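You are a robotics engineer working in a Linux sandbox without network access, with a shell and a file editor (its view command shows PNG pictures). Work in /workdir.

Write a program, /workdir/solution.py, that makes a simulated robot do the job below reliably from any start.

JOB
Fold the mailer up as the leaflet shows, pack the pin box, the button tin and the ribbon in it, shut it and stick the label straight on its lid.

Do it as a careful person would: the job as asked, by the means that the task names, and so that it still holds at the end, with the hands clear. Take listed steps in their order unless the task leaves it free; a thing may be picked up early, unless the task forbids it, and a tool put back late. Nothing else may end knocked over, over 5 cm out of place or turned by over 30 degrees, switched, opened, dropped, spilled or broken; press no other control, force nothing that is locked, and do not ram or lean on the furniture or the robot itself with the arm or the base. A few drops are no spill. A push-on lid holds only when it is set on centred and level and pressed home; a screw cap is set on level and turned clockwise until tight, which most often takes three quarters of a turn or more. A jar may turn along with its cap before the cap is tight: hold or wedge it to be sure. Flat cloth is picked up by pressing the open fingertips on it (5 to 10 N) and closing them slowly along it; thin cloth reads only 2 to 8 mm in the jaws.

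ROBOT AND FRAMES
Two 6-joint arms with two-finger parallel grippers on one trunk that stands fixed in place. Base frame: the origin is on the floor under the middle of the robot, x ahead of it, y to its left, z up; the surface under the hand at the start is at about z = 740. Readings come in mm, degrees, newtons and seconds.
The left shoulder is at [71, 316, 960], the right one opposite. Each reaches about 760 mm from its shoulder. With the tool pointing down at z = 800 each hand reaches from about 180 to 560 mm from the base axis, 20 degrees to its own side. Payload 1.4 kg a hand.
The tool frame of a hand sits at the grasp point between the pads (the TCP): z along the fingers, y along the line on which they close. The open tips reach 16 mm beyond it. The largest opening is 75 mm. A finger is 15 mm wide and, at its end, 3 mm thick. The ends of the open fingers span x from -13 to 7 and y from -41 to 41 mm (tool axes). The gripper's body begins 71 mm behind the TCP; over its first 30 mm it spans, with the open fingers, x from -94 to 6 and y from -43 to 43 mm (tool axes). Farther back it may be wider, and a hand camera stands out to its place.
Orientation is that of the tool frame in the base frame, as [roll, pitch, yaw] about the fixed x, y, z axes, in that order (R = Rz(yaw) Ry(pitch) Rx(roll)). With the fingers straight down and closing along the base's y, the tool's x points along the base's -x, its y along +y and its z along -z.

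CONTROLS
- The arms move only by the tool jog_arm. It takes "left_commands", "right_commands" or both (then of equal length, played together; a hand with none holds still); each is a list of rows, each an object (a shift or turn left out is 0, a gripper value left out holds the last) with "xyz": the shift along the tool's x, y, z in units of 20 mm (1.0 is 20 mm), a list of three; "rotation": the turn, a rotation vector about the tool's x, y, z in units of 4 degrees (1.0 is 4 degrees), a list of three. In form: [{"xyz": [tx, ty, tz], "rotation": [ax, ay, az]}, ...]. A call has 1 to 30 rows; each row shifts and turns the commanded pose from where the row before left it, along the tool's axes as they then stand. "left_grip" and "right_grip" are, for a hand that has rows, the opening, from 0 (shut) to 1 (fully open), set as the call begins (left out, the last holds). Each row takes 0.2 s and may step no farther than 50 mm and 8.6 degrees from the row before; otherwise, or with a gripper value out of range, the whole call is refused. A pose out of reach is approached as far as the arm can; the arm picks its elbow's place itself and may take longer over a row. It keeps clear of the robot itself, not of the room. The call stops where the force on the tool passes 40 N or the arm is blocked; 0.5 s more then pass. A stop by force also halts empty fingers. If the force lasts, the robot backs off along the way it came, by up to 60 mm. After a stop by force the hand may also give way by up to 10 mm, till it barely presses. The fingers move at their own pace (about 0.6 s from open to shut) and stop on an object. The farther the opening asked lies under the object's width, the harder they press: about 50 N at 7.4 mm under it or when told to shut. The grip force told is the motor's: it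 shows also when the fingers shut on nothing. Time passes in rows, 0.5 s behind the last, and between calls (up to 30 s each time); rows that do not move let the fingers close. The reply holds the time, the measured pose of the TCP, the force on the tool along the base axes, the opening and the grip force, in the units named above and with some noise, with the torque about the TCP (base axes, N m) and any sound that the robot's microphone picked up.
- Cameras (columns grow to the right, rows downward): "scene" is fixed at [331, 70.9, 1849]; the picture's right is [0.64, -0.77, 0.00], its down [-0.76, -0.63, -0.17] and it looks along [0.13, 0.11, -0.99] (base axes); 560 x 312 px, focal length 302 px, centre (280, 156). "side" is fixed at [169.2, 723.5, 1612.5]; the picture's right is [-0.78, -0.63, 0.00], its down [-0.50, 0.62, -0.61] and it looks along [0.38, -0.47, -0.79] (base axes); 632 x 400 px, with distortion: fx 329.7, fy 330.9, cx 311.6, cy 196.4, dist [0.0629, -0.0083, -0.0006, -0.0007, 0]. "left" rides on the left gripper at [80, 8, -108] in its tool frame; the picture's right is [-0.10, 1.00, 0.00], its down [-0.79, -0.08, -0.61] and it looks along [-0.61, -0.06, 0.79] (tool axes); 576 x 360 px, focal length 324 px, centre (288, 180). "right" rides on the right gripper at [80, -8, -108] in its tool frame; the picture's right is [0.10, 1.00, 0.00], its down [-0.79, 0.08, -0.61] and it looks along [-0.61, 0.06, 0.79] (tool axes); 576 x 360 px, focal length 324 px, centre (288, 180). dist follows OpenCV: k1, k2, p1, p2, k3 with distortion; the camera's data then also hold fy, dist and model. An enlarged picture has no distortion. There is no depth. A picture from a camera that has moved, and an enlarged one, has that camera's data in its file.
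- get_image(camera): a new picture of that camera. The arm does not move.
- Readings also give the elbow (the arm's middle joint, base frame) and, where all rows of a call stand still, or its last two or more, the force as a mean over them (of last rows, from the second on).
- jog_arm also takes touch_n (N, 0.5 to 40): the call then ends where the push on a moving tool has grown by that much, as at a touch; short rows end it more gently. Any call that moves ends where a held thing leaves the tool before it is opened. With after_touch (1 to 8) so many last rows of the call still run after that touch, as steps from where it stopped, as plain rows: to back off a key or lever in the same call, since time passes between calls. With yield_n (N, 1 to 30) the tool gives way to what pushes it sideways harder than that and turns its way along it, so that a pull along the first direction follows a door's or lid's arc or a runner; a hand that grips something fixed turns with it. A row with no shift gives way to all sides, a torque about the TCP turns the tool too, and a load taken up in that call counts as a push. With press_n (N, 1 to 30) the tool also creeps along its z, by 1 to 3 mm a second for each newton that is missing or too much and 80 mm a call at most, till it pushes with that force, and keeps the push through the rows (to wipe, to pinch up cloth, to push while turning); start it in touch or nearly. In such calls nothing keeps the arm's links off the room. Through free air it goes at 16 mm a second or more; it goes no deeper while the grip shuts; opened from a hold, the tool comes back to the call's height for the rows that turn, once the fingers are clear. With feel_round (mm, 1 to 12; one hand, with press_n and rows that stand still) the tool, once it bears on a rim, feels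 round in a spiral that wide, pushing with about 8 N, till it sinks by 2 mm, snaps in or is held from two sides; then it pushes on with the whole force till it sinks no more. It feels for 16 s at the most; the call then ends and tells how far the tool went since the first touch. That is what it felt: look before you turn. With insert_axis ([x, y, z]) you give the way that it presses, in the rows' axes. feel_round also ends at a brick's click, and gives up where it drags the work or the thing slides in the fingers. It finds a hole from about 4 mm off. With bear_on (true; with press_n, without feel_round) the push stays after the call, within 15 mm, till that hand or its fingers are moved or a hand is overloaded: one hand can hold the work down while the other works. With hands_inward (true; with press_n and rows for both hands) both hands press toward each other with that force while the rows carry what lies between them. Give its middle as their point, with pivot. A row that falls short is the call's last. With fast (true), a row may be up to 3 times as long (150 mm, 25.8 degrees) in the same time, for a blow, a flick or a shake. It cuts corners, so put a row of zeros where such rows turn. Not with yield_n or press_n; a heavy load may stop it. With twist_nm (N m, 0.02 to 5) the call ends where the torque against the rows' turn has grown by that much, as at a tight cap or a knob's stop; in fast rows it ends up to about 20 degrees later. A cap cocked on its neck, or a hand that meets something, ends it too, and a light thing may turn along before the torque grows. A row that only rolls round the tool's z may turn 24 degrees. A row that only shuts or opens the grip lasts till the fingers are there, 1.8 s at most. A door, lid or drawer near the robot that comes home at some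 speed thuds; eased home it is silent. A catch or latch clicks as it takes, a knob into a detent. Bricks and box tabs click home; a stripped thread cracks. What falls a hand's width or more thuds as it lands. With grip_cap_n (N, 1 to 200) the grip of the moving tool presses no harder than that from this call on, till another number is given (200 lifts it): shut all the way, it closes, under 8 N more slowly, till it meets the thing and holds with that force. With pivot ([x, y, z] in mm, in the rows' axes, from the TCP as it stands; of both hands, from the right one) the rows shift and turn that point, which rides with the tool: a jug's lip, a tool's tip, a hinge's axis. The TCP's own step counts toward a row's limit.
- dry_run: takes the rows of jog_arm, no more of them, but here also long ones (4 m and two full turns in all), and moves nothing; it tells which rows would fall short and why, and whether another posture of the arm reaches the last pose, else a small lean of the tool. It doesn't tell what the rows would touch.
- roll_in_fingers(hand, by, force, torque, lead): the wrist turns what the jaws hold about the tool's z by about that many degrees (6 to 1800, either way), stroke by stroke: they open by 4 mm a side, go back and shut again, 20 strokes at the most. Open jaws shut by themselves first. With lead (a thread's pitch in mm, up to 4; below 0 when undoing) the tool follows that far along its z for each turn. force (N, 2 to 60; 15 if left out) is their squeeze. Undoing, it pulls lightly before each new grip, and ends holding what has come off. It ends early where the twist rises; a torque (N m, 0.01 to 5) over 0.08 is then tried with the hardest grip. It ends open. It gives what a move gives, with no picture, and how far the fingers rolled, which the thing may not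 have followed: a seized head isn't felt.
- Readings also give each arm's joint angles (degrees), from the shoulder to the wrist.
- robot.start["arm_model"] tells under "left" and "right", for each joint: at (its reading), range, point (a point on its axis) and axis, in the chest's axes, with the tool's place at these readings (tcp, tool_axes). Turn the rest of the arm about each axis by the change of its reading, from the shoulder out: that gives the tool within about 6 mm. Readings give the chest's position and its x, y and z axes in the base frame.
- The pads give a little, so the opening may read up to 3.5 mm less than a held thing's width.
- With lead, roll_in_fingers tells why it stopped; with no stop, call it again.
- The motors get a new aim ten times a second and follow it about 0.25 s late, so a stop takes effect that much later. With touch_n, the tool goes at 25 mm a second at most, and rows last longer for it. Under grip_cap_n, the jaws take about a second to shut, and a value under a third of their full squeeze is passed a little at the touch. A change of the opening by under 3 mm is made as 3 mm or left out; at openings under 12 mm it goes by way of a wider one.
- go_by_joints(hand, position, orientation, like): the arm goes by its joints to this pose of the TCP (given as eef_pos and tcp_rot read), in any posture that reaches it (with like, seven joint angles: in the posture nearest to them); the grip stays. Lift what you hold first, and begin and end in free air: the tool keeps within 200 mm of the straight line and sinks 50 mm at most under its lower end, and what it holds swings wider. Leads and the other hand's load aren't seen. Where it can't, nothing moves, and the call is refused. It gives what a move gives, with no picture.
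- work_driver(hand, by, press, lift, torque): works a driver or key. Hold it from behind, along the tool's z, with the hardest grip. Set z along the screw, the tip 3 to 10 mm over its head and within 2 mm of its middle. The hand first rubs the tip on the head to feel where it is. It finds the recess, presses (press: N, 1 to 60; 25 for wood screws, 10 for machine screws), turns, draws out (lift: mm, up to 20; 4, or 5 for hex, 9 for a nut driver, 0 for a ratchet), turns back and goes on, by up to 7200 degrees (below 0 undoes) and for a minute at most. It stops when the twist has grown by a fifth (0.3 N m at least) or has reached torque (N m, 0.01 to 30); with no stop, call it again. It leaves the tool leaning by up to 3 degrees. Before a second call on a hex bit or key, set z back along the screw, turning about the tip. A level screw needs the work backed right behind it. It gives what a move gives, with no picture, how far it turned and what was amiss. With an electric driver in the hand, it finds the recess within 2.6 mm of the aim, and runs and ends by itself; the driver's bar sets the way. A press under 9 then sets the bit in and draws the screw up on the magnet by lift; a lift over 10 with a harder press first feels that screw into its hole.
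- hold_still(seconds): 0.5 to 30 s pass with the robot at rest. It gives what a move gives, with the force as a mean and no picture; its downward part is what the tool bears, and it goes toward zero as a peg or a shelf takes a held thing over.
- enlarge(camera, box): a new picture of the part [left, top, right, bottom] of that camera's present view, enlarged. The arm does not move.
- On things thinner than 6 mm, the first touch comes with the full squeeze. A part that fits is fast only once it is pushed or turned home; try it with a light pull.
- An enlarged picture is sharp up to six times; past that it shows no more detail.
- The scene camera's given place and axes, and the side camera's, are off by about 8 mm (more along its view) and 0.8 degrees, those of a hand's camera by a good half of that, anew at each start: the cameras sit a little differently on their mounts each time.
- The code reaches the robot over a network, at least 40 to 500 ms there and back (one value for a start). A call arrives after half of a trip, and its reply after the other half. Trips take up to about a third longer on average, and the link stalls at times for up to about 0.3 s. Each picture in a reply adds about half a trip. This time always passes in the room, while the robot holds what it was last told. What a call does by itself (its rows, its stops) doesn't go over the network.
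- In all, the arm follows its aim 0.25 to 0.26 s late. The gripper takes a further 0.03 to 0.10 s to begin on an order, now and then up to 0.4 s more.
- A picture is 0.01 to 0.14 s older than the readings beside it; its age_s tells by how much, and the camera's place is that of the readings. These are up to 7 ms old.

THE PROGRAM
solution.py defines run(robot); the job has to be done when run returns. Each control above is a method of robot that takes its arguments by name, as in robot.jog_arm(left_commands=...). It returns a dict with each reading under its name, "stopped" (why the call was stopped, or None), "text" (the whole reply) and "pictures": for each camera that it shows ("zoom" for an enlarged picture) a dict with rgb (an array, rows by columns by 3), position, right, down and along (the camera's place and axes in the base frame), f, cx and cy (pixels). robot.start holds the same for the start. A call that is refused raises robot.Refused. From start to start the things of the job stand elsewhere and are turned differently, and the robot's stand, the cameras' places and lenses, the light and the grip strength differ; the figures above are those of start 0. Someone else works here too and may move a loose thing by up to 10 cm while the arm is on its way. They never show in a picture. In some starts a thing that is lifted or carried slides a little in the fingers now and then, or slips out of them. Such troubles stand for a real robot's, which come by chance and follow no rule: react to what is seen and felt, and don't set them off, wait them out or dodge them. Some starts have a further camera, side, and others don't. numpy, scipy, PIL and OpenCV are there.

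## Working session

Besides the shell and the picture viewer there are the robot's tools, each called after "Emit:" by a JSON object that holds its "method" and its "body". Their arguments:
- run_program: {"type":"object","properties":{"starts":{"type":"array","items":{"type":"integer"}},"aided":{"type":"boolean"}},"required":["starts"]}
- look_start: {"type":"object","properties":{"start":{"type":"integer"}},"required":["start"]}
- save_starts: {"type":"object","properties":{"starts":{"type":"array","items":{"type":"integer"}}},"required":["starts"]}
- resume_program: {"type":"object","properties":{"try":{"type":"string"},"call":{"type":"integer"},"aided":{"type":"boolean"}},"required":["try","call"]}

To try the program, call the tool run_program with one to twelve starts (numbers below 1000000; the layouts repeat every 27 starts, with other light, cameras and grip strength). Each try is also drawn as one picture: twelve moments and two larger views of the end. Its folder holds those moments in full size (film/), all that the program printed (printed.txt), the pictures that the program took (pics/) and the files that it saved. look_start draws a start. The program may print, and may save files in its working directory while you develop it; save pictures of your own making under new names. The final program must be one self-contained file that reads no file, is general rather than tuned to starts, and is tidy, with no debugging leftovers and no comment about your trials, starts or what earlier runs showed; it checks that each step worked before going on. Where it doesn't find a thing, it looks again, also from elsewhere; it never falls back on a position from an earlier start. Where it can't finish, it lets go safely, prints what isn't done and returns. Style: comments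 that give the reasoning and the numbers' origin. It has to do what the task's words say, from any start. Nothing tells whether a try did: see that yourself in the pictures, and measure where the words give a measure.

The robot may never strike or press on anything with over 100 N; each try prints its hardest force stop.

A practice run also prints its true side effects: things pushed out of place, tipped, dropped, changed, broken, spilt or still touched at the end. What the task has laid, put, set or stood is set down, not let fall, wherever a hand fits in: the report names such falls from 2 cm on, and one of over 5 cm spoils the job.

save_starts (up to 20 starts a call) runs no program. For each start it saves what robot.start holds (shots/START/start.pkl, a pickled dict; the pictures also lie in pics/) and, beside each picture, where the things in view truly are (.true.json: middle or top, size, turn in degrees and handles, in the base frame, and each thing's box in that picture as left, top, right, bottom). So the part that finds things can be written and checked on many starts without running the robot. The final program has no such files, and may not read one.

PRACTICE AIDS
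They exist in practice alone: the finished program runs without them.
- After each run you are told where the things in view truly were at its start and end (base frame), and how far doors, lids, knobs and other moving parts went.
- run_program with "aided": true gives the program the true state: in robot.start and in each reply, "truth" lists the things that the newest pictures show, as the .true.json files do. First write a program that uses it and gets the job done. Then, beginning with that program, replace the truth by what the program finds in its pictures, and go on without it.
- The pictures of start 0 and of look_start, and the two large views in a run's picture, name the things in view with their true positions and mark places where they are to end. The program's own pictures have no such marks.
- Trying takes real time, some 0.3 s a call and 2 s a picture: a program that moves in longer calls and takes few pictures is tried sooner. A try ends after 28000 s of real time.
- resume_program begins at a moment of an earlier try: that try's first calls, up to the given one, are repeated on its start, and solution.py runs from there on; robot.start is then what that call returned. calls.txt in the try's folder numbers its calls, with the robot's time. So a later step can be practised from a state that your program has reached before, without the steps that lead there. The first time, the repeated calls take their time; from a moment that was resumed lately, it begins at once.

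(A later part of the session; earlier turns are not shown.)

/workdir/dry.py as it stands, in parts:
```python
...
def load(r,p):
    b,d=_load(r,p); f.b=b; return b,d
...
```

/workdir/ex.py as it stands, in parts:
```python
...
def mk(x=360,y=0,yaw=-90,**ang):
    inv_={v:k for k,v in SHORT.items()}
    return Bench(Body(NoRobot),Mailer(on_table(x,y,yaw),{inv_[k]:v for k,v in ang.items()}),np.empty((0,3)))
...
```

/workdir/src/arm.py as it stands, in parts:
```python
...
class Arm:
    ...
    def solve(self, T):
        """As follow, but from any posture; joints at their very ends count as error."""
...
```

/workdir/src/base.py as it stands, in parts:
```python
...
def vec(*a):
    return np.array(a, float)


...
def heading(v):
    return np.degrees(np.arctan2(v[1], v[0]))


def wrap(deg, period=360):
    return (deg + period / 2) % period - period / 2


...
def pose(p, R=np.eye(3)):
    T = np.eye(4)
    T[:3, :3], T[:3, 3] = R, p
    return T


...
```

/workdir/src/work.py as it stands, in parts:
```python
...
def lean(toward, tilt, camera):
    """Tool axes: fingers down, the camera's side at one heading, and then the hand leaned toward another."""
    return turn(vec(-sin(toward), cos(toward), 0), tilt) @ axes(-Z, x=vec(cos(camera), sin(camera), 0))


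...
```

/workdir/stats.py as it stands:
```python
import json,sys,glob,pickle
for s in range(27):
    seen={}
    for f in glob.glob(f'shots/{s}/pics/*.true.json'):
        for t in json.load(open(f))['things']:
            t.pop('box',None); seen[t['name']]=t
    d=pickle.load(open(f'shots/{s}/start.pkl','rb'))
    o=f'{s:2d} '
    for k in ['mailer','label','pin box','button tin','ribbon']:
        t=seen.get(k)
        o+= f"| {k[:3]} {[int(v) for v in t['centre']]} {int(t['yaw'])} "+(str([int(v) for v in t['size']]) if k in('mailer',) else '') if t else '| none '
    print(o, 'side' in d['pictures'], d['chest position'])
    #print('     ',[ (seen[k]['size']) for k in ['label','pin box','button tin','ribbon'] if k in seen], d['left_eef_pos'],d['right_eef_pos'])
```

View /workdir/runs/064_start2/film.png

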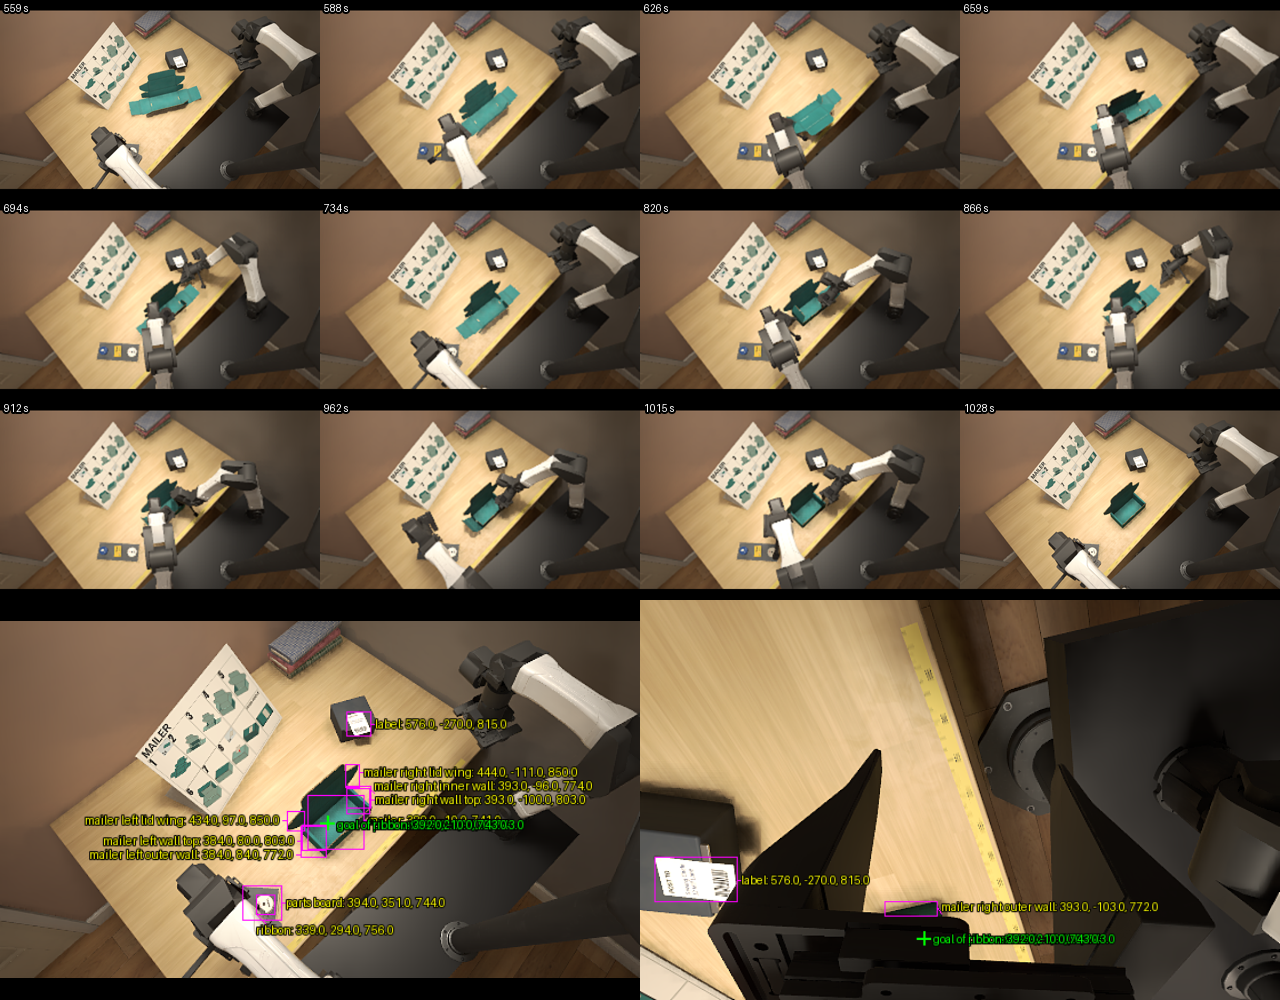

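```bash
cd /workdir && head -20 runs/064_start2/printed.txt; cat src/see.py src/fit.py src/cal.py
```

```text
  * hold left {'u': 55, 'tilt': 42} {'card': 8}
  * fold the right front ear right {'toward': -21, 'tilt': 56} {'card': -2}
[364] [ 66.6 -19.3  11.5] [-2.3 -1.2 -1.4] tip [ 64.2 -24.6   8.5] w 0.0 f [ 0.4 -1.4  0.4]: F=89 B=87 rfe=150 lfe=-12 rbe=-23 LT=1 RI=20 | M -2.2 1.5 0.1 
  * fold the right back ear right {'toward': -28, 'tilt': 56} {'things': 6, 'card': -2}
[375] [65.1 21.1 11.3] [-2.3  1.2 -1.4] tip [64.9 21.9  8.6] w 0.0 f [-1.6  1.1 -0.3]: F=89 B=85 rfe=88 lfe=-12 rbe=137 RI=20 rw=-1 | M -2.2 1.6 0.1 
<385> at [390. -21.] -90 err 0.1 0.1 -0.3 tip -1 | F=73(70) B=83 rfe=85 lfe=-11 rbe=81 lbe=-16 RI=21 LI=19
  * hold right {'u': 55, 'tilt': 42} {'card': 9}
  * fold the right front ear left {'toward': -21, 'tilt': 50} {'things': 14, 'trunk': 10, 'card': 1}
[406] [ 66.7 -19.2  11.5] [-2.3 -1.2 -1.4] tip [ 64.5 -27.9   8.7] w 0.0 f [ 0.  -1.   0.5]: F=90 B=84 rfe=86 lfe=149 rbe=80 lbe=-14 LT=1 | M -2.2 -2.3 0.1 
  * fold the right back ear left {'toward': -36, 'tilt': 50} {'card': 0}
[415] [64.6 23.1 14.6] [-2.3  1.2 -1.5] tip [64.4 17.9 12.2] w 0.0 f [-1.3  1.1 -0.1]: F=90 B=84 rfe=86 lfe=92 rbe=80 lbe=140 LT=1 | M -2.6 -2.4 0.4 
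  * raise the right outer wall left {'toward': -15, 'tilt': 43, 'roll': -90} {'things': 4, 'card': 2}
[422] [98.5 -0.  43.5] tip [95.6  1.  45.4] w 0.0 f [-2.3 -0.2 -0.4]: F=90 rfe=86 lfe=90 rbe=80 lbe=90 LO=90 LT=1 LI=20 | M 0.5 -1.9 -0.6 
<432> at [391. -24.] -91 err 0.8 0.4 0.1 tip 0 | F=74 B=83 rfe=87 lfe=89 rbe=81 lbe=84(90) LO=50 RI=22 LI=20
SAVED e call 433
  * hold left {'u': 55, 'tilt': 34} {'card': 10}
  * raise the right outer wall right {'toward': -15, 'tilt': 55, 'roll': -90} {'card': 0}
[454] [98.  -0.  43.5] tip [93.8  0.5 52.6] w 0.0 f [-1.9  0.  -0.6]: F=90 rfe=89 lfe=88 rbe=88 lbe=82 RO=85 LO=49 LT=1 RI=25 | M -9.8 4.4 2.7 
  * roll the side right {'pitch': 42, 'v': 15} {'reach': 12, 'card': 0, 'touched': 8, 'arm': 0}
   (463) stopped in row 3 (right hand): the held thing left the tool; the commanded pose is now the measured one


# ---------------------------------------------------------------------------------------------- pictures

TABLE = 740.0
CARD = 3.0


class Picture:
    def __init__(self, data):
        self.rgb, self.f, self.centre = data['rgb'], data['f'], vec(data['cx'], data['cy'])
        R = Rot.from_matrix(np.column_stack([data['right'], data['down'], data['along']])).as_matrix()
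        self.T = pose(data['position'], R)
        self.size = vec(*self.rgb.shape[1::-1])

    def pixels(self, pts):
        p = apply(inv(self.T), pts)
        return self.centre + self.f * p[..., :2] / np.maximum(p[..., 2:], 1)

    def rays(self, px):
        px = np.asarray(px, float)
        return np.concatenate([(px - self.centre) / self.f, np.ones(px.shape[:-1] + (1,))], -1)

    def on_level(self, px, z):
        d = self.rays(px) @ self.T[:3, :3].T
        return self.T[:3, 3] + d * (z - self.T[2, 3]) / np.minimum(d[..., 2:], -0.02)

    def tealness(self):
        """Over 0.2 on the card, under -0.1 on the wood, in light and in shadow."""
        im = cv2.GaussianBlur(self.rgb.astype(np.float32), (0, 0), 0.7)
        return ((im[..., 1] + im[..., 2]) / 2 - im[..., 0]) / (im.mean(2) + 15), im

    def card_edges(self):
        """Points (to a fraction of a pixel) where card borders on wood: there the red is half way up."""
        t, im = self.tealness()
        k = np.ones((5, 5), np.uint8)
        near = (cv2.dilate(np.uint8(t > 0.2), k) & cv2.dilate(np.uint8((t < -0.05) & (im.mean(2) > 70)), k)) > 0
        hi, lo = cv2.dilate(im[..., 0], k), cv2.erode(im[..., 0], k)
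        s, out = im[..., 0] - (hi + lo) / 2, []
        for dy, dx in ((0, 1), (1, 0)):
            cut = np.s_[:s.shape[0] - dy, :s.shape[1] - dx]
            a, b = s[cut], s[dy:, dx:]
            y, x = np.nonzero((a * b < 0) & near[cut] & (np.abs(a - b) > 0.12 * (hi - lo)[cut]))
            w = a[y, x] / (a[y, x] - b[y, x])
            out.append(np.c_[x + dx * w + 0.5, y + dy * w + 0.5])
        return np.vstack(out)

    def edges(self):
        """Rays to where teal card borders on anything redder (there the red is half way up), and which way that lies."""
        t, im = self.tealness()
        k, red = np.ones((5, 5), np.uint8), im[..., 0]
        hi, lo = cv2.dilate(red, k), cv2.erode(red, k)
        near = (cv2.dilate(t, k) > 0.25) & (cv2.erode(t, k) < 0.4 * cv2.dilate(t, k)) & (hi - lo > 18)
        slope = np.dstack([ndimage.gaussian_filter(red, 1.3, order=order) for order in ((0, 1), (1, 0))])
        s, px, normals = red - (hi + lo) / 2, [], []
        for dy, dx in ((0, 1), (1, 0)):
            cut = np.s_[:s.shape[0] - dy, :s.shape[1] - dx]
            a, b = s[cut], s[dy:, dx:]
            y, x = np.nonzero((a * b < 0) & (near & (np.abs(slope[..., dy]) > np.abs(slope[..., dx])))[cut] & (np.abs(a - b) > 0.12 * (hi - lo)[cut]))
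            w = a[y, x] / (a[y, x] - b[y, x])
            px.append(np.c_[x + dx * w + 0.5, y + dy * w + 0.5])
            normals.append(slope[y, x] / np.linalg.norm(slope[y, x], axis=1, keepdims=True))
        px, normals = np.vstack(px), np.vstack(normals)
        some = np.random.default_rng(0).permutation(len(px))[:900]
        return self.rays(px[some]), normals[some]


# ---------------------------------------------------------------------------------------------- the blank
# The mailer's frame: origin on the table under the middle of the floor panel, x (u) to the right along the long
# side, y (v) toward the lid, z up. The cut was measured from pictures of the flat blank, in mm.

def quarter(cu, cv, r, a0, a1):
    return [(cu + r * cos(a), cv + r * sin(a)) for a in np.linspace(a0, a1, 7)]


def mirrored(half):
    return half + [(-u, v) for u, v in half[::-1]]


EAR = [(90.5, 52.3), (131, 52.9), (134.6, 56.6), (134.6, 92.2), (110, 106.6), (90.5, 107.9)]
WING = [(82.6, 112.8), (97.7, 116.6), (109.3, 124), (122.6, 137.3), (133.8, 152.8), (133.8, 179.7), (82.6, 197.4)]
FLAP = [(77.3, 205)] + quarter(55.3, 237, 22, 0, 90)
FRONT = quarter(0, -110, 10, 90, 0) + [(90.5, -110)]
SIDE = [(90.5, 49.6), (155, 50.4), (155, 46.3), (220.2, 43.2)]
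OUTLINE = mirrored(FRONT + [(u, -v) for u, v in EAR[::-1] + SIDE] + SIDE[::-1] + EAR + [(90.5, 110.5), (82.6, 110.5)]
                   + WING + [(82.6, 205)] + FLAP)
SLOT = [(84.3, -11), (89.3, -11), (89.3, 11), (84.3, 11)]


class Blank:
    """Signed distance from the flat blank's outline, and fits of pictures to it."""
    FINE, CORNER = 3, vec(320, 200)

    def __init__(self):
        mask = np.zeros((560 * self.FINE, 640 * self.FINE), np.uint8)
        for shape, value in ((OUTLINE, 1), (SLOT, 0), ([(-u, v) for u, v in SLOT], 0)):
            cv2.fillPoly(mask, [np.int32((np.array(shape) + self.CORNER) * self.FINE * 16 + 0.5)], value, shift=4)
        inside, outside = (cv2.distanceTransform(m, cv2.DIST_L2, cv2.DIST_MASK_PRECISE) for m in (mask, 1 - mask))
        self.field = cv2.GaussianBlur(outside - inside + 0.5, (0, 0), 1) / self.FINE

    def distance(self, pts):
        return ndimage.map_coordinates(self.field, ((pts[:, :2] + self.CORNER) * self.FINE).T[::-1], output=float, order=1, mode='nearest')

    def misfit(self, camera, rays):
        """How far edge rays pass the outline (of the card's top or bottom face), in mm as seen from 250 mm."""
        d, o = rays @ camera[:3, :3].T, camera[:3, 3]
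        reach = [(z - o[2]) / np.minimum(d[:, 2:], -0.05) for z in (CARD, 0)]
        return np.minimum(*[self.distance(o + d * t) for t in reach]) * 250 / reach[0][:, 0]

    def find(self, pic):
        """The blank's pose from a picture that shows most of it, and the share of edge points that agree."""
        n, parts, stats, _ = cv2.connectedComponentsWithStats(np.uint8(pic.tealness()[0] > 0.2))
        edges = pic.card_edges()
        if n < 2 or len(edges) < 50:
            return None, 0
        card = np.uint8(parts == 1 + np.argmax(stats[1:, 4]))
        edges = edges[cv2.dilate(card, np.ones((7, 7), np.uint8))[tuple(np.int32(edges).T[::-1])] > 0]
        pts = pic.on_level(edges, TABLE + CARD)[::max(1, len(edges) // 400)]
        middle = pic.on_level(np.argwhere(card)[::5, ::-1] + 0.5, TABLE + CARD).mean(0)
        best = None
        for yaw in range(0, 360, 20):
            x = np.r_[(middle - turn(Z, yaw) @ vec(0, 55, 0))[:2], yaw]      # the area's middle is at v = 55
            for scale in (15, 3):
                fit = least_squares(lambda x: self.distance(apply(inv(on_table(*x)), pts)), x, loss='cauchy', f_scale=scale, max_nfev=20)
                x = fit.x
            if best is None or fit.cost < best.cost:
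                best = fit
        return on_table(*best.x), np.mean(np.abs(best.fun) < 4)

    def place_camera(self, camera, rays):
        """The camera pose (in the mailer's frame) near the given one that fits best, and the share that agrees."""
        x = np.zeros(6)
        for scale in (12, 4, 1.5, 0.5):
            x = least_squares(lambda x: np.r_[self.misfit(camera @ nudge(x), rays), x * vec(1, 1, 1, 3, 3, 3) * scale / 40],
                              x, loss='cauchy', f_scale=scale, x_scale=[4, 4, 4, 1, 1, 1], max_nfev=25).x
        return camera @ nudge(x), np.abs(self.misfit(camera @ nudge(x), rays)) < 1


def on_table(x, y, yaw):
    return pose(vec(x, y, TABLE), turn(Z, yaw))


# ---------------------------------------------------------------------------------------------- calibration

TIP_CORNERS = np.array([[5.3, -39, 15.5], [5.3, 39, 15.5]])     # of the open fingers, toward the camera; tool axes


def fingertips(pics, mount):
    """Where the two open fingertips show. They alone stay dark in all pictures of a hand."""
    green = np.percentile([p.rgb[..., 1] for p in pics], 80, axis=0).astype(np.float32)
    c = apply(inv(mount), TIP_CORNERS)
    out = []
    for x, y in np.int32(pics[0].centre + pics[0].f * c[:, :2] / c[:, 2:]):
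        cut = cv2.resize(green[y - 40:y + 50, x - 45:x + 45], None, fx=4, fy=4, interpolation=cv2.INTER_CUBIC)
        level = (np.percentile(cut, 2) + np.median(cut[:80])) / 2
        n, parts, stats, _ = cv2.connectedComponentsWithStats(np.uint8(cut < level))
        if n < 2:
            return None
        rows, cols = np.nonzero(parts == 1 + np.argmax(stats[1:, 4]))
        top = rows < rows.min() + 8
        out.append([x - 45 + (cols[top].mean() + 0.5) / 4, y - 40 + (rows[top].mean() + 0.5) / 4])
    return np.array(out)


def adjust(blank, views, M):
    """Fit the blank's pose and each arm's motor zeros and camera mount to views {arm: pictures of the flat blank}."""
    seen, tips = {}, {}
    for arm, pics in views.items():
        tips[arm], seen[arm] = fingertips(pics, arm.mount), []
        for pic in pics:
            rays = pic.rays(pic.card_edges())
            rays = rays[::max(1, len(rays) // 350)]
            if len(rays) < 100:
                continue
            camera, good = blank.place_camera(inv(M) @ pic.T, rays)
            if good.mean() > 0.6:
                # What the view tells about its camera's pose, as a weight; play in the joints limits it.
                J = np.array([blank.misfit(camera @ nudge(e), rays[good]) - blank.misfit(camera @ nudge(-e), rays[good])
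                              for e in 0.1 * np.eye(6)]).T / 0.2 / 0.6
                spread = np.linalg.inv(J.T @ J + 1e-4 * np.eye(6)) + np.diag(vec(0.5, 0.5, 0.5, 0.12, 0.12, 0.12) ** 2)
                seen[arm].append((pic.q + FLEX * arm.chain.weight(pic.q), inv(camera), np.linalg.cholesky(np.linalg.inv(spread)).T))
        if len(seen[arm]) < 4:
            return None
    # Expected sizes of the errors, from the robot's description: motor zeros in degrees, then the mount.
    usual = vec(1, 0.7, 0.7, 1, 2.5, 1.5, 5, 5, 8, 0.5, 0.5, 0.5)

    def unpack(x):
        return M @ pose([x[0], x[1], 0], turn(Z, x[2])), x[3:].reshape(-1, 12) * usual

    def residuals(x):
        blank_pose, errors = unpack(x)
        out = [x[3:]]
        for (arm, views_of_arm), e in zip(seen.items(), errors):
            mount = arm.mount @ nudge(e[6:])
            for q, camera, weight in views_of_arm:
                D = camera @ inv(blank_pose) @ arm.chain.fk(q + e[:6]) @ mount
                out.append(weight @ np.r_[D[:3, 3], np.degrees(cv2.Rodrigues(D[:3, :3])[0].ravel())])
            if tips[arm] is not None:
                c, pic = apply(inv(mount), TIP_CORNERS), views[arm][0]
                out.append((pic.centre + pic.f * c[:, :2] / c[:, 2:] - tips[arm]).ravel() / 0.4)
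        return np.concatenate(out)

    fit = least_squares(residuals, np.zeros(3 + 12 * len(seen)))
    fit = least_squares(residuals, fit.x, loss='soft_l1', f_scale=2.5)
    M, errors = unpack(fit.x)
    return M, errors, np.sqrt(np.mean(fit.fun ** 2))


# ---------------------------------------------------------------------------------------------- seeing the folded mailer

class Rim:
    """Points along the blank's cut edges, each with its panel and the direction out of the card."""
    CORNER = vec(230, 120)

    def __init__(self):
        self.names = list(PANELS)
        self.map = np.full((390, 460), 255, np.uint8)       # the panel that each square mm belongs to
        for i, panel in enumerate(PANELS.values()):
            cv2.fillPoly(self.map, [np.int32(panel.shape[:, :2] + self.CORNER + 0.5)], i)
        rows = []
        for shape in (OUTLINE, SLOT[::-1], [(-u, v) for u, v in SLOT]):
            for a, b in zip(np.array(shape), np.roll(shape, -1, 0)):
                n = round(np.linalg.norm(b - a) / 3)
                for p in a + np.outer((np.arange(n) + 0.5) / max(n, 1), b - a):
                    out = unit(b - a)[::-1] * [1, -1]
                    depth = [cv2.pointPolygonTest(np.float32(panel.shape[:, :2]), tuple(p - out), True) for panel in PANELS.values()]
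                    rows.append([*p, CARD / 2, *out, 0, np.argmax(depth)])
        rows = np.array(rows)
        self.points, self.out, self.panel = rows[:, :3], rows[:, 3:6], rows[:, 6].astype(int)
        self.carries = np.eye(len(PANELS), dtype=bool)      # [panel, crease]: does that crease move the panel?
        for i, panel in enumerate(list(PANELS.values())[1:], 1):
            self.carries[i] |= self.carries[self.names.index(panel.parent)]

    def seen(self, mailer, eye):
        """Where a teal face ends as seen from eye: points, the direction away from the teal, and their panels."""
        frames = np.array(list(mailer.frames.values()))
        F = frames[self.panel]
        P, out = np.einsum('nij,nj->ni', F[:, :3, :3], self.points) + F[:, :3, 3], np.einsum('nij,nj->ni', F[:, :3, :3], self.out)
        facing, cut = ((eye - P) * F[:, :3, 2]).sum(1, keepdims=True), ((eye - P) * out).sum(1, keepdims=True)
        front = F[:, :3, 2] * np.where(facing > 0, 1, -1)
        away = (np.abs(facing) * out - cut * front) / np.hypot(facing, cut)
        # Where the brown cut shows, teal card behind it ends there too.
        brown = cut[:, 0] > 0.5 * np.abs(facing[:, 0])
        P, away, panel = (np.concatenate([a, b[brown]]) for a, b in ((P + front * CARD / 2, P - front * CARD / 2), (away, -away), (self.panel,) * 2))
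        free = np.ones(len(P), bool)
        for i, back in enumerate(map(inv, frames)):
            p, e = apply(back, P) - CARD / 2 * Z, apply(back, eye) - CARD / 2 * Z
            behind = np.flatnonzero((p[:, 2] * np.sign(e[2]) < -2) & (panel != i))
            hit = (p[behind] + (e - p[behind]) * p[behind, 2:] / (p[behind, 2:] - e[2]))[:, :2] + self.CORNER + 0.5
            free[behind] &= self.map[tuple(np.int32(np.clip(hit, 0, (459, 389))).T[::-1])] != i
        return P[free], away[free], panel[free]

    def fit(self, guess, doubts, pics, start=None, scales=(24, 14, 8, 4, 2, 1.2)):
        """Move the mailer, its creases and the cameras till the rim lies on the edges seen.

        doubts are the expected errors of guess: x, y, yaw, tipping about the back wall's crease, then each crease.
        Gives the mailer, the cameras' poses and how many edge points agree."""
        n = len(doubts)
        spread = np.concatenate([doubts] + [pic.doubts for pic in pics])
        x = np.zeros(len(spread))
        x[:n] = 0 if start is None else start
        for scale in np.repeat(scales, 3):
            M = shifted(guess.M @ pose(0 * Z, turn(Z, x[2])), vec(x[0], x[1], 0)) @ about(49 * Y, X, -x[3])
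            mailer = Mailer(M, {name: guess.angles[name] + change for name, change in zip(self.names[1:], x[4:n])})
            hinges = [(M[:3, 3], Z), (apply(M, 49 * Y), -M[:3, 0])]
            hinges += [(apply(F, PANELS[name].hinge), F[:3, :3] @ PANELS[name].axis) for name, F in list(mailer.frames.items())[1:]]
            at, axis = map(np.array, zip(*hinges))
            A, b, agree, cameras = np.diag(spread ** -2), -x * spread ** -2, 0, []
            for k, pic in enumerate(pics):
                own = slice(n + 6 * k, n + 6 * k + 6)
                cameras.append(pic.T @ nudge(x[own]))
                R, eye = cameras[k][:3, :3], cameras[k][:3, 3]
                P, away, panel = self.seen(mailer, eye)
                c, m = (P - eye) @ R, away @ R
                rays, normals = pic.edges
                depth, weight = c[:, 2].mean(), 6 + 2 * scale
                tree = cKDTree(np.c_[depth * c[:, :2] / c[:, 2:], weight * m[:, :2] / np.linalg.norm(m[:, :2], axis=1, keepdims=True)])
                far, i = tree.query(np.c_[depth * rays[:, :2], weight * normals])
                miss = (m[i] * (c[i] - rays * c[i, 2:])).sum(1)
                J = np.zeros((len(i), len(x)))
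                J[:, :2] = away[i, :2]
                J[:, 2:n] = np.radians((cross(axis, P[i, None] - at) * away[i, None]).sum(2))
                J[:, 4:n] *= self.carries[panel[i], 1:]
                J[:, own] = -np.c_[m[i], np.radians(cross(c[i], m[i]))]
                trust = (far < 3 + 2.5 * scale) / (1 + (miss / scale) ** 2) ** 2
                # Neighbouring points share their errors, so each counts for a fraction only.
                JW = J.T * trust / (2 + 1.2 * scale) ** 2
                A, b, agree = A + JW @ J, b - JW @ miss, agree + trust.sum()
            x += np.linalg.solve(A, b)
        return mailer, cameras, agree


RIM = Rim()


def rest_pose(arm):
    """High and to its own side, where the arm hides little of the table."""
    return pose(vec(200, -arm.side * 470, 1000), axes(-Z, x=-X))


def rest(body, *arms):
    for arm in arms:
        body.rise(arm, 170)
    body.play({arm: body.swing(arm, rest_pose(arm)) for arm in arms})


HAND = np.array([[95, 0, -135], [-98, 65, -62], [-98, -65, -62], [6, 65, -62], [6, -65, -62], [0, 41, 0], [0, -41, 0]])


def view_poses(arm, M, count):
    """Poses over the blank that show much of its outline, with the joints as unlike as can be."""
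    rng, found = np.random.default_rng(0), []
    for _ in range(4000):
        T = pose(apply(M, rng.uniform([-130, -110, 80], [130, 110, 170])),
                 turn(Z, rng.uniform(-180, 180)) @ turn(np.r_[rng.normal(size=2), 0], rng.uniform(0, 48)) @ axes(-Z, x=-X))
        eye, sight = apply(T, [80, 0, -124]), T[:3, :3] @ vec(-0.45, 0, 0.89)
        hit = apply(inv(M), eye + sight * (TABLE - eye[2]) / sight[2])
        if sight[2] > -0.6 or np.hypot(hit[0], hit[1] - 40) > 100 or eye[2] < TABLE + 210 or apply(T, HAND[:5])[:, 2].min() < 860:
            continue
        q, left = arm.solve(T)
        if left < 0.5 and arm.room(q) > 6:
            found.append((q, T))
            if len(found) == 80:
                break
    if len(found) < count:
        raise Trouble(f'the {arm.name} hand cannot get a view of the blank')
    qs = np.array([q for q, _ in found]) / vec(15, 15, 25, 20, 20, 60)
    chosen = [0]
    while len(chosen) < count:
        chosen.append(np.argmax(np.linalg.norm(qs[:, None] - qs[chosen], axis=2).min(1)))
    return [found[i][1] for i in sorted(chosen, key=lambda i: qs[i, 5])]


def calibrate(body, blank):
    """The readings are degrees off, the scene camera by centimetres. The flat blank is a known target for both."""
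    rest(body, *body.arms)
    M, share = blank.find(body.look('scene'))
    views = {}
    for arm in body.arms:
        views[arm] = []
        for T in view_poses(arm, M, 9):
            body.fly(arm, T)
            body.wait()
            views[arm].append(body.look(arm.name))
        rest(body, arm)
    M, errors, rms = adjust(blank, views, M)
    for arm, e in zip(views, errors):
        arm.offset, arm.mount = arm.offset + e[:6], arm.mount @ nudge(e[6:])
    print('calibrated', M[:2, 3].round(1), round(heading(M[:, 0]), 1), round(rms, 2), errors.round(1))
    return M
```

```bash
cd /workdir && cat dry.py ex.py v.py lib.py; python3 stats.py | head -60; python3 - <<'E'
import json,glob
for t in json.load(open(glob.glob('shots/2/pics/*scene.true.json')[0])) if True else []:
    print(t) if 'mailer ' not in str(t)[:30] else None
E
```

```text
import sys,io,contextlib,os
src=open('/workdir/solution.py').read(); exec(compile(src,'solution.py','exec'))
import pickle
os.makedirs('/tmp/dry',exist_ok=True); os.chdir('/tmp/dry')
class Fake:
    Refused=Exception
    def __init__(s): s.start=None; s.b=None; s.T={}
    def rep(s):
        r={'stopped':None,'text':'','time':0}
        for a in s.b.arms:
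            T=a.chain.fk(a.aim_q);a.wanted=a.aim_q;n=a.name
            r.update({n+'_eef_pos':T[:3,3],n+'_tcp_rot':Rot.from_matrix(T[:3,:3]).as_euler('xyz',degrees=True),n+'_joint angles':np.insert(a.aim_q,2,0),n+'_force':np.zeros(3),n+'_moment':np.zeros(3),n+'_width':a.grip*75})
        return r
    def jog_arm(s,**k): return s.rep()
    def hold_still(s,**k): return s.rep()
    def enlarge(s,**k): return {}
    def get_image(s,**k): return {}
f=Fake(); _load=load
_row=Arm.row; worst={}
def row(a,q,*x):
    S=Shape(a,q[:6],a.grip*75); o=f.b.other(a); p,r=S.points()
    for k,v in (('trunk',S.from_trunk()),('arm',S.from_arm(Shape(o,o.aim_q,o.grip*75))),('table',(p[:,2]-r)[np.linalg.norm(p-S.T[:3,3],axis=1)>55].min()-TABLE)):
        if v<4: worst[k]=min(worst.get(k,99),round(v))
    return _row(a,q,*x)
Arm.row=row
def load(r,p):
    b,d=_load(r,p); f.b=b; return b,d
import collections
def snap(*a,**k):
    if worst: print('TIGHT before',a[2],worst,file=sys.stderr); worst.clear()
    return collections.defaultdict(lambda:{'now':0})
import time; t0=time.time()
def keep(*a,**k): pass
def place_scene(b): pass
def zoom(*a): pass
Bench.survey=lambda s,*a,**k: s.rest(*s.body.arms)
if 1: run(f)
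else:
    with contextlib.redirect_stdout(io.StringIO()): run(f)
print('dry ok',round(time.time()-t0,1),'s')
from lib import *
class NoRobot:
    start=pickle.load(open('/workdir/shots/2/start.pkl','rb'))
def mk(x=360,y=0,yaw=-90,**ang):
    inv_={v:k for k,v in SHORT.items()}
    return Bench(Body(NoRobot),Mailer(on_table(x,y,yaw),{inv_[k]:v for k,v in ang.items()}),np.empty((0,3)))
def explore(bench,arm,make,touch=(),beside=(),n=250,side=None,top=3,**ranges):
    rng=np.random.default_rng(1); lo,hi=np.array(list(ranges.values()),float).T; res=[]
    def ev(x,least):
        s=Stroke(arm,side or arm.side,make,dict(zip(ranges,x)),0,touch); v=bench.examine(s,least)
        if v>=least and beside:
            s.why['arm']=min(a.from_arm(b)-8 for a in s.shapes for b in beside); v=min(v,s.why['arm'])
        return (v if v>=least else v-100),x,s
    res=sorted([ev(rng.uniform(lo,hi),-25) for _ in range(n)],key=lambda r:-r[0])[:top]; out=[]
    for r in res:
        for k in range(n//3):
            c=ev(np.clip(r[1]+rng.normal(size=len(lo))*(hi-lo)*.07,lo,hi),r[0])
            if c[0]>r[0]: r=c
        print(round(r[0]),{k:round(v) for k,v in r[2].how.items()},{k:round(v) for k,v in r[2].why.items() if v<r[0]+6}); out.append(r)
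    return max(out,key=lambda r:r[0])[2]
class Stop(Exception): pass
def perkey(b,s):
    row=[]
    for k in s.keys:
        t=Stroke(s.arm,s.side,lambda:[k],{},0,s.touch); v=b.examine(t,-200); w=min(t.why,key=t.why.get); row.append(f'{v:4.0f}{w[:3]}')
    print(s.arm.name,{k:round(float(v)) for k,v in s.how.items()},' '.join(row))
def spy(b,fn,*a,want={},count=2):
    def cp(strokes,*r,**k):
        for s in strokes:
            if want and all(s.how[k]==v for k,v in want.items()): perkey(b,s)
        for sc,s in b.ranked(strokes,count=count): print(round(sc,1),end=' '); perkey(b,s)
        raise Stop
    b.choose=b.choose_pair=cp
    try: fn(b,*a)
    except Stop: pass
# python3 v.py RUN(prefix or 'last') cams(comma) cols scale n1 n2 ...  -> m1.png
import sys,glob,os,subprocess
run,cams,cols,scale,*ns=sys.argv[1:]
d=sorted(glob.glob('/workdir/runs/*'))[-1] if run=='last' else sorted(glob.glob(f'/workdir/runs/{run}*'))[0]
fs=[]
for c in cams.split(','):
    fs+= [f for n in ns for f in glob.glob(f'{d}/s{int(n):03d}_{c}.jpg')] if ns else sorted(glob.glob(f'{d}/s*_{c}.jpg'))
if os.path.exists('/workdir/m1.png'): os.remove('/workdir/m1.png')
subprocess.run(['python3','/workdir/mont.py','/workdir/m1.png',cols,scale]+fs); print(len(fs))
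import re
_s=open('/workdir/solution.py').read()
exec(compile(_s,'solution.py','exec'))
 0 | mai [471, 129, 741] -121 [186, 98, 3]| lab [552, -229, 815] -67 | pin [587, 434, 756] -75 | but [510, 422, 756] -93 | rib [664, 447, 756] -61  True [0.0, 0.0, 960.0]
 1 | mai [318, -38, 741] -77 [186, 98, 3]| lab [453, -290, 815] -70 | pin [526, 271, 756] 11 | but [533, 193, 756] -7 | rib [519, 349, 756] 25  True [0.1, 0.0, 960.0]
 2 | mai [342, -5, 741] -86 [186, 98, 3]| lab [576, -270, 815] -113 | pin [394, 351, 756] 142 | but [448, 407, 756] 124 | rib [339, 294, 756] 156  True [-0.0, -0.1, 960.0]
 3 | mai [325, 150, 741] -77 [186, 98, 3]| lab [489, -176, 815] -44 | pin [336, 497, 756] 18 | but [352, 421, 756] 0 | rib [320, 574, 756] 32  True [-0.2, -0.1, 960.2]
 4 | mai [299, 51, 741] -123 [186, 98, 3]| lab [416, -267, 815] -106 | pin [469, 397, 756] -167 | but [459, 474, 756] 175 | rib [479, 320, 756] -153  True [-0.2, 0.0, 960.0]
 5 | mai [362, 95, 741] -105 [186, 98, 3]| lab [527, -161, 815] -96 | pin [592, 403, 756] 53 | but [649, 350, 756] 35 | rib [535, 456, 756] 67  True [0.1, -0.1, 960.2]
 6 | mai [434, -84, 741] -106 [186, 98, 3]| lab [505, -343, 815] -116 | pin [555, 250, 756] 10 | but [561, 172, 756] -8 | rib [549, 328, 756] 24  True [-0.2, -0.0, 960.0]
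 7 | mai [436, 233, 741] -160 [186, 98, 3]| lab [568, -115, 815] -82 | pin [369, 557, 756] 24 | but [392, 482, 756] 6 | rib [345, 631, 756] 38  True [0.0, 0.0, 960.2]
 8 | mai [356, 19, 741] -120 [186, 98, 3]| lab [413, -328, 815] -117 | pin [529, 301, 756] 80 | but [604, 280, 756] 62 | rib [454, 323, 756] 94  True [-0.0, 0.1, 960.0]
 9 | mai [290, 108, 741] -122 [186, 98, 3]| lab [457, -217, 815] -89 | pin [339, 439, 756] -70 | but [263, 421, 756] -88 | rib [415, 458, 756] -56  True [-0.0, -0.0, 960.0]
10 | mai [348, -54, 741] -107 [186, 98, 3]| lab [434, -371, 815] -114 | pin [601, 220, 756] -94 | but [524, 233, 756] -112 | rib [678, 207, 756] -80  True [0.0, 0.1, 959.9]
11 | mai [420, 94, 741] -68 [186, 98, 3]| lab [607, -64, 815] -55 | pin [541, 493, 756] -27 | but [499, 427, 756] -45 | rib [583, 558, 756] -13  True [-0.2, 0.1, 960.3]
12 | mai [306, -122, 741] -88 [186, 98, 3]| lab [393, -500, 815] -84 | pin [607, 114, 756] -78 | but [529, 106, 756] -96 | rib [684, 121, 756] -64  True [-0.1, -0.1, 960.1]
13 | mai [365, -22, 741] -98 [186, 98, 3]| lab [535, -346, 815] -75 | pin [522, 275, 756] -178 | but [528, 353, 756] 164 | rib [517, 197, 756] -164  True [0.1, 0.1, 960.1]
14 | mai [390, 88, 741] -99 [186, 98, 3]| lab [628, -244, 815] -65 | pin [473, 448, 756] -130 | but [419, 504, 756] -148 | rib [527, 391, 756] -116  True [-0.0, -0.1, 959.9]
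15 | mai [471, 67, 741] -111 [186, 98, 3]| lab [668, -270, 815] -75 | pin [381, 319, 756] 67 | but [449, 281, 756] 49 | rib [313, 357, 756] 81  True [-0.0, -0.2, 960.1]
16 | mai [300, 124, 741] -87 [186, 98, 3]| lab [448, -204, 815] -91 | pin [498, 427, 756] 108 | but [574, 443, 756] 90 | rib [422, 410, 756] 122  True [0.0, -0.1, 960.1]
17 | mai [478, -97, 741] -44 [186, 98, 3]| lab [577, -338, 815] -120 | pin [571, 300, 756] 54 | but [629, 248, 756] 36 | rib [513, 352, 756] 68  True [0.1, 0.0, 960.0]
18 | mai [432, -18, 741] -117 [186, 98, 3]| lab [479, -276, 815] -94 | pin [456, 371, 756] -31 | but [409, 308, 756] -49 | rib [503, 433, 756] -17  True [-0.0, 0.1, 960.0]
19 | mai [359, 32, 741] -83 [186, 98, 3]| lab [545, -230, 815] -114 | pin [530, 335, 756] -36 | but [478, 277, 756] -54 | rib [582, 393, 756] -22  True [-0.2, 0.0, 960.1]
20 | mai [258, 156, 741] -104 [186, 98, 3]| lab [415, -150, 815] -85 | pin [458, 446, 756] 62 | but [523, 403, 756] 44 | rib [394, 489, 756] 76  True [-0.1, 0.1, 959.8]
21 | mai [339, -6, 741] -98 [186, 98, 3]| lab [474, -345, 815] -128 | pin [589, 304, 756] 171 | but [609, 379, 756] 153 | rib [569, 229, 756] -175  True [-0.1, 0.0, 960.1]
22 | mai [450, -38, 741] -134 [186, 98, 3]| lab [464, -360, 815] -112 | pin [692, 272, 756] -124 | but [632, 323, 756] -142 | rib [751, 222, 756] -110  True [-0.0, 0.0, 960.2]
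23 | mai [416, 38, 741] -100 [186, 98, 3]| lab [557, -227, 815] -108 | pin [428, 415, 756] 110 | but [503, 434, 756] 92 | rib [352, 397, 756] 124  True [-0.1, -0.0, 959.9]
24 | mai [293, 13, 741] -67 [186, 98, 3]| lab [438, -186, 815] -95 | pin [344, 350, 756] -89 | but [267, 356, 756] -107 | rib [422, 344, 756] -75  True [-0.1, 0.0, 960.0]
25 | mai [311, -24, 741] -106 [186, 98, 3]| lab [328, -337, 815] -68 | pin [561, 228, 756] -4 | but [548, 151, 756] -22 | rib [575, 305, 756] 10  True [-0.0, 0.1, 959.9]
26 | mai [271, -105, 741] -96 [186, 98, 3]| lab [378, -409, 815] -104 | pin [510, 151, 756] 166 | but [537, 224, 756] 148 | rib [483, 78, 756] 180  True [-0.0, -0.0, 959.9]
time_s
things
```

```bash
cd /workdir && python3 - <<'E'
import json,glob
for t in json.load(open(glob.glob('shots/2/pics/*scene.true.json')[0]))['things']:
    if not t['name'].startswith('mailer ') or 'inside' in t['name'] or 'lid'==t['name'][-3:] or 'tuck' in t['name']: print(t)
s={}
for i in range(27):
  for t in json.load(open(glob.glob(f'shots/{i}/pics/*scene.true.json')[0]))['things']:
    s.setdefault(t['name'],set()).add(str(t.get('size')))
print({k:v for k,v in s.items() if not k.startswith('mailer')})
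E
ls runs/001*/ runs/002*/ runs/003*/ | head -50; ls pics | head -30
```

```text
{'name': 'mailer', 'centre': [342.0, -5.0, 741.0], 'size': [186.0, 98.0, 3.0], 'yaw': -86.0, 'tilt': 0, 'foot_top_z': [740.0, 743.0], 'box': [273, 163, 332, 217]}
{'name': 'pin box', 'centre': [394.0, 351.0, 756.0], 'size': [56.0, 36.0, 16.0], 'yaw': 142.0, 'tilt': 0, 'foot_top_z': [748.0, 764.0], 'box': [200, 237, 213, 256]}
{'name': 'mailer inside', 'top': [346.0, -5.0, 743.0], 'size': [142.0, 71.0], 'yaw': -86.0}
{'name': 'button tin', 'centre': [448.0, 407.0, 756.0], 'size': [45.0, 45.0, 16.0], 'yaw': 124.0, 'tilt': 0, 'foot_top_z': [748.0, 764.0], 'box': [174, 237, 189, 253]}
{'name': 'ribbon', 'centre': [339.0, 294.0, 756.0], 'size': [48.0, 48.0, 16.0], 'yaw': 156.0, 'tilt': 0, 'foot_top_z': [748.0, 764.0], 'box': [223, 239, 240, 256]}
{'name': 'label', 'centre': [576.0, -270.0, 815.0], 'size': [55.0, 80.0, 0.0], 'yaw': -113.0, 'tilt': 0, 'foot_top_z': [815.0, 816.0], 'box': [303, 79, 324, 100]}
{'pin box': {'[56.0, 36.0, 16.0]'}, 'button tin': {'[45.0, 45.0, 16.0]'}, 'ribbon': {'[48.0, 48.0, 16.0]'}, 'label': {'[55.0, 80.0, 0.0]'}, 'parts board': {'[100.0, 230.0, 8.0]'}, 'label feeder': {'[120.0, 118.0, 75.0]'}}
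runs/003_start0/:
calls.txt
film.png
printed.txt
solution.pyls: cannot access 'runs/001*/': No such file or directory
ls: cannot access 'runs/002*/': No such file or directory
```

```bash
cd /workdir && cat > t.py <<'E'
from ex import *
import json,glob
b=mk(); L,R=b.body.arms
for i in range(27):
    th={t['name']:t for t in json.load(open(glob.glob(f'shots/{i}/pics/*scene.true.json')[0]))['things']}
    out=[]
    for n in ('pin box','button tin','ribbon'):
        c=vec(*th[n]['centre']); best=None
        heads=[th[n]['yaw']+k*90 for k in range(4)] if n=='pin box' else [heading(vec(71,316,0)-c)]
        s=''
        for h in heads:
            ok=[t for t in range(-35,56,5) if L.solve(pose(c-3*Z,lean(h,t,h)))[1]<.5]
            s+=f' {wrap(h):4.0f}:{ok[0]}..{ok[-1]}' if ok else '  -'
        out.append(f'd{np.hypot(c[0]-71,c[1]-316):.0f}'+s)
    print(i,' | '.join(out))
E
python3 t.py
```

```text
0 d529  -  -  - -165:15..55 | d452 -166:-5..55 | d607 -168:30..55
1 d457  -  101:-25..55 -169:-5..55  -79:-35..35 | d478  165:0..55 | d449 -176:-5..55
2 d325  142:-35..55 -128:-35..55  -38:-35..-30  - | d388 -166:-15..55 | d269  175:-35..50
3 d321  -  108:-35..25 -162:-30..55  -72:-35..55 | d300 -160:-35..55 | d359 -134:-20..55
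4 d406 -167:-15..55  -77:-35..55  -  103:-35..50 | d419 -158:-10..55 | d408 -179:-15..55
5 d528  -  143:15..55 -127:15..55  - | d579 -177:25..55 | d485 -163:5..55
6 d488  -  100:-10..55 -170:5..55  -80:-35..30 | d511  164:10..55 | d478 -179:0..55
7 d383  -  114:-35..30 -156:-15..55  -66:-35..55 | d361 -153:-20..55 | d417 -131:-10..55
8 d458   80:-35..40  170:-5..55 -100:-30..55  - | d534  176:15..55 | d383 -179:-20..55
9 d295  -70:-35..55  -  110:-35..40 -160:-35..55 | d219 -151:-35..35 | d372 -158:-20..55
10 d539  -  -  -  176:15..55 | d461  170:-5..55 | d617  170:30..55
11 d502  -  -  153:5..55 -117:10..55 | d442 -165:-5..55 | d566 -155:25..55
12 d573  -78:-35..-15  -  102:30..55 -168:25..55 | d504  155:5..55 | d643  162:40..55
13 d453 -178:-5..55  -88:-35..45  -   92:-35..55 | d458 -175:0..55 | d462  165:-5..55
14 d423 -130:-10..55  -40:-35..0  -  140:-25..55 | d396 -152:-15..55 | d462 -171:0..55
15 d310   67:-35..10  157:-35..55 -113:-35..55  - | d380  175:-20..55 | d245 -170:-35..45
16 d441  108:-35..55 -162:-5..55  -72:-35..50  - | d519 -166:10..55 | d363 -165:-20..55
17 d500   54:-35..-20  144:5..55 -126:5..55  - | d562  173:20..55 | d443 -175:-5..55
18 d389  -   59:-35..-35  149:-25..55 -121:-25..55 | d338  179:-25..55 | d448 -165:-5..55
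19 d459  -  -  144:-5..55 -126:-10..55 | d409  175:-15..55 | d517 -171:10..55
20 d408  -  152:-20..55 -118:-20..55  - | d460 -169:0..55 | d366 -152:-20..55
21 d518  171:10..55  -99:5..55  -   81:-35..15 | d542 -173:15..55 | d506  170:10..55
22 d623  -  -  -  146:40..55 | d561 -179:20..55 | d686  172:50..55
23 d370  110:-35..55 -160:-20..55  -70:-35..45  - | d448 -165:-5..55 | d292 -164:-35..55
24 d275  -89:-35..55  -   91:-35..35 -179:-35..55 | d200 -168:-35..30 | d352 -175:-25..55
25 d498  -   86:-20..55  176:5..55  -94:-35..40 | d505  161:5..55 | d504  179:10..55
26 d469  166:0..55 -104:-35..50  -   76:-35..55 | d475  169:0..55 | d476  150:0..55
```

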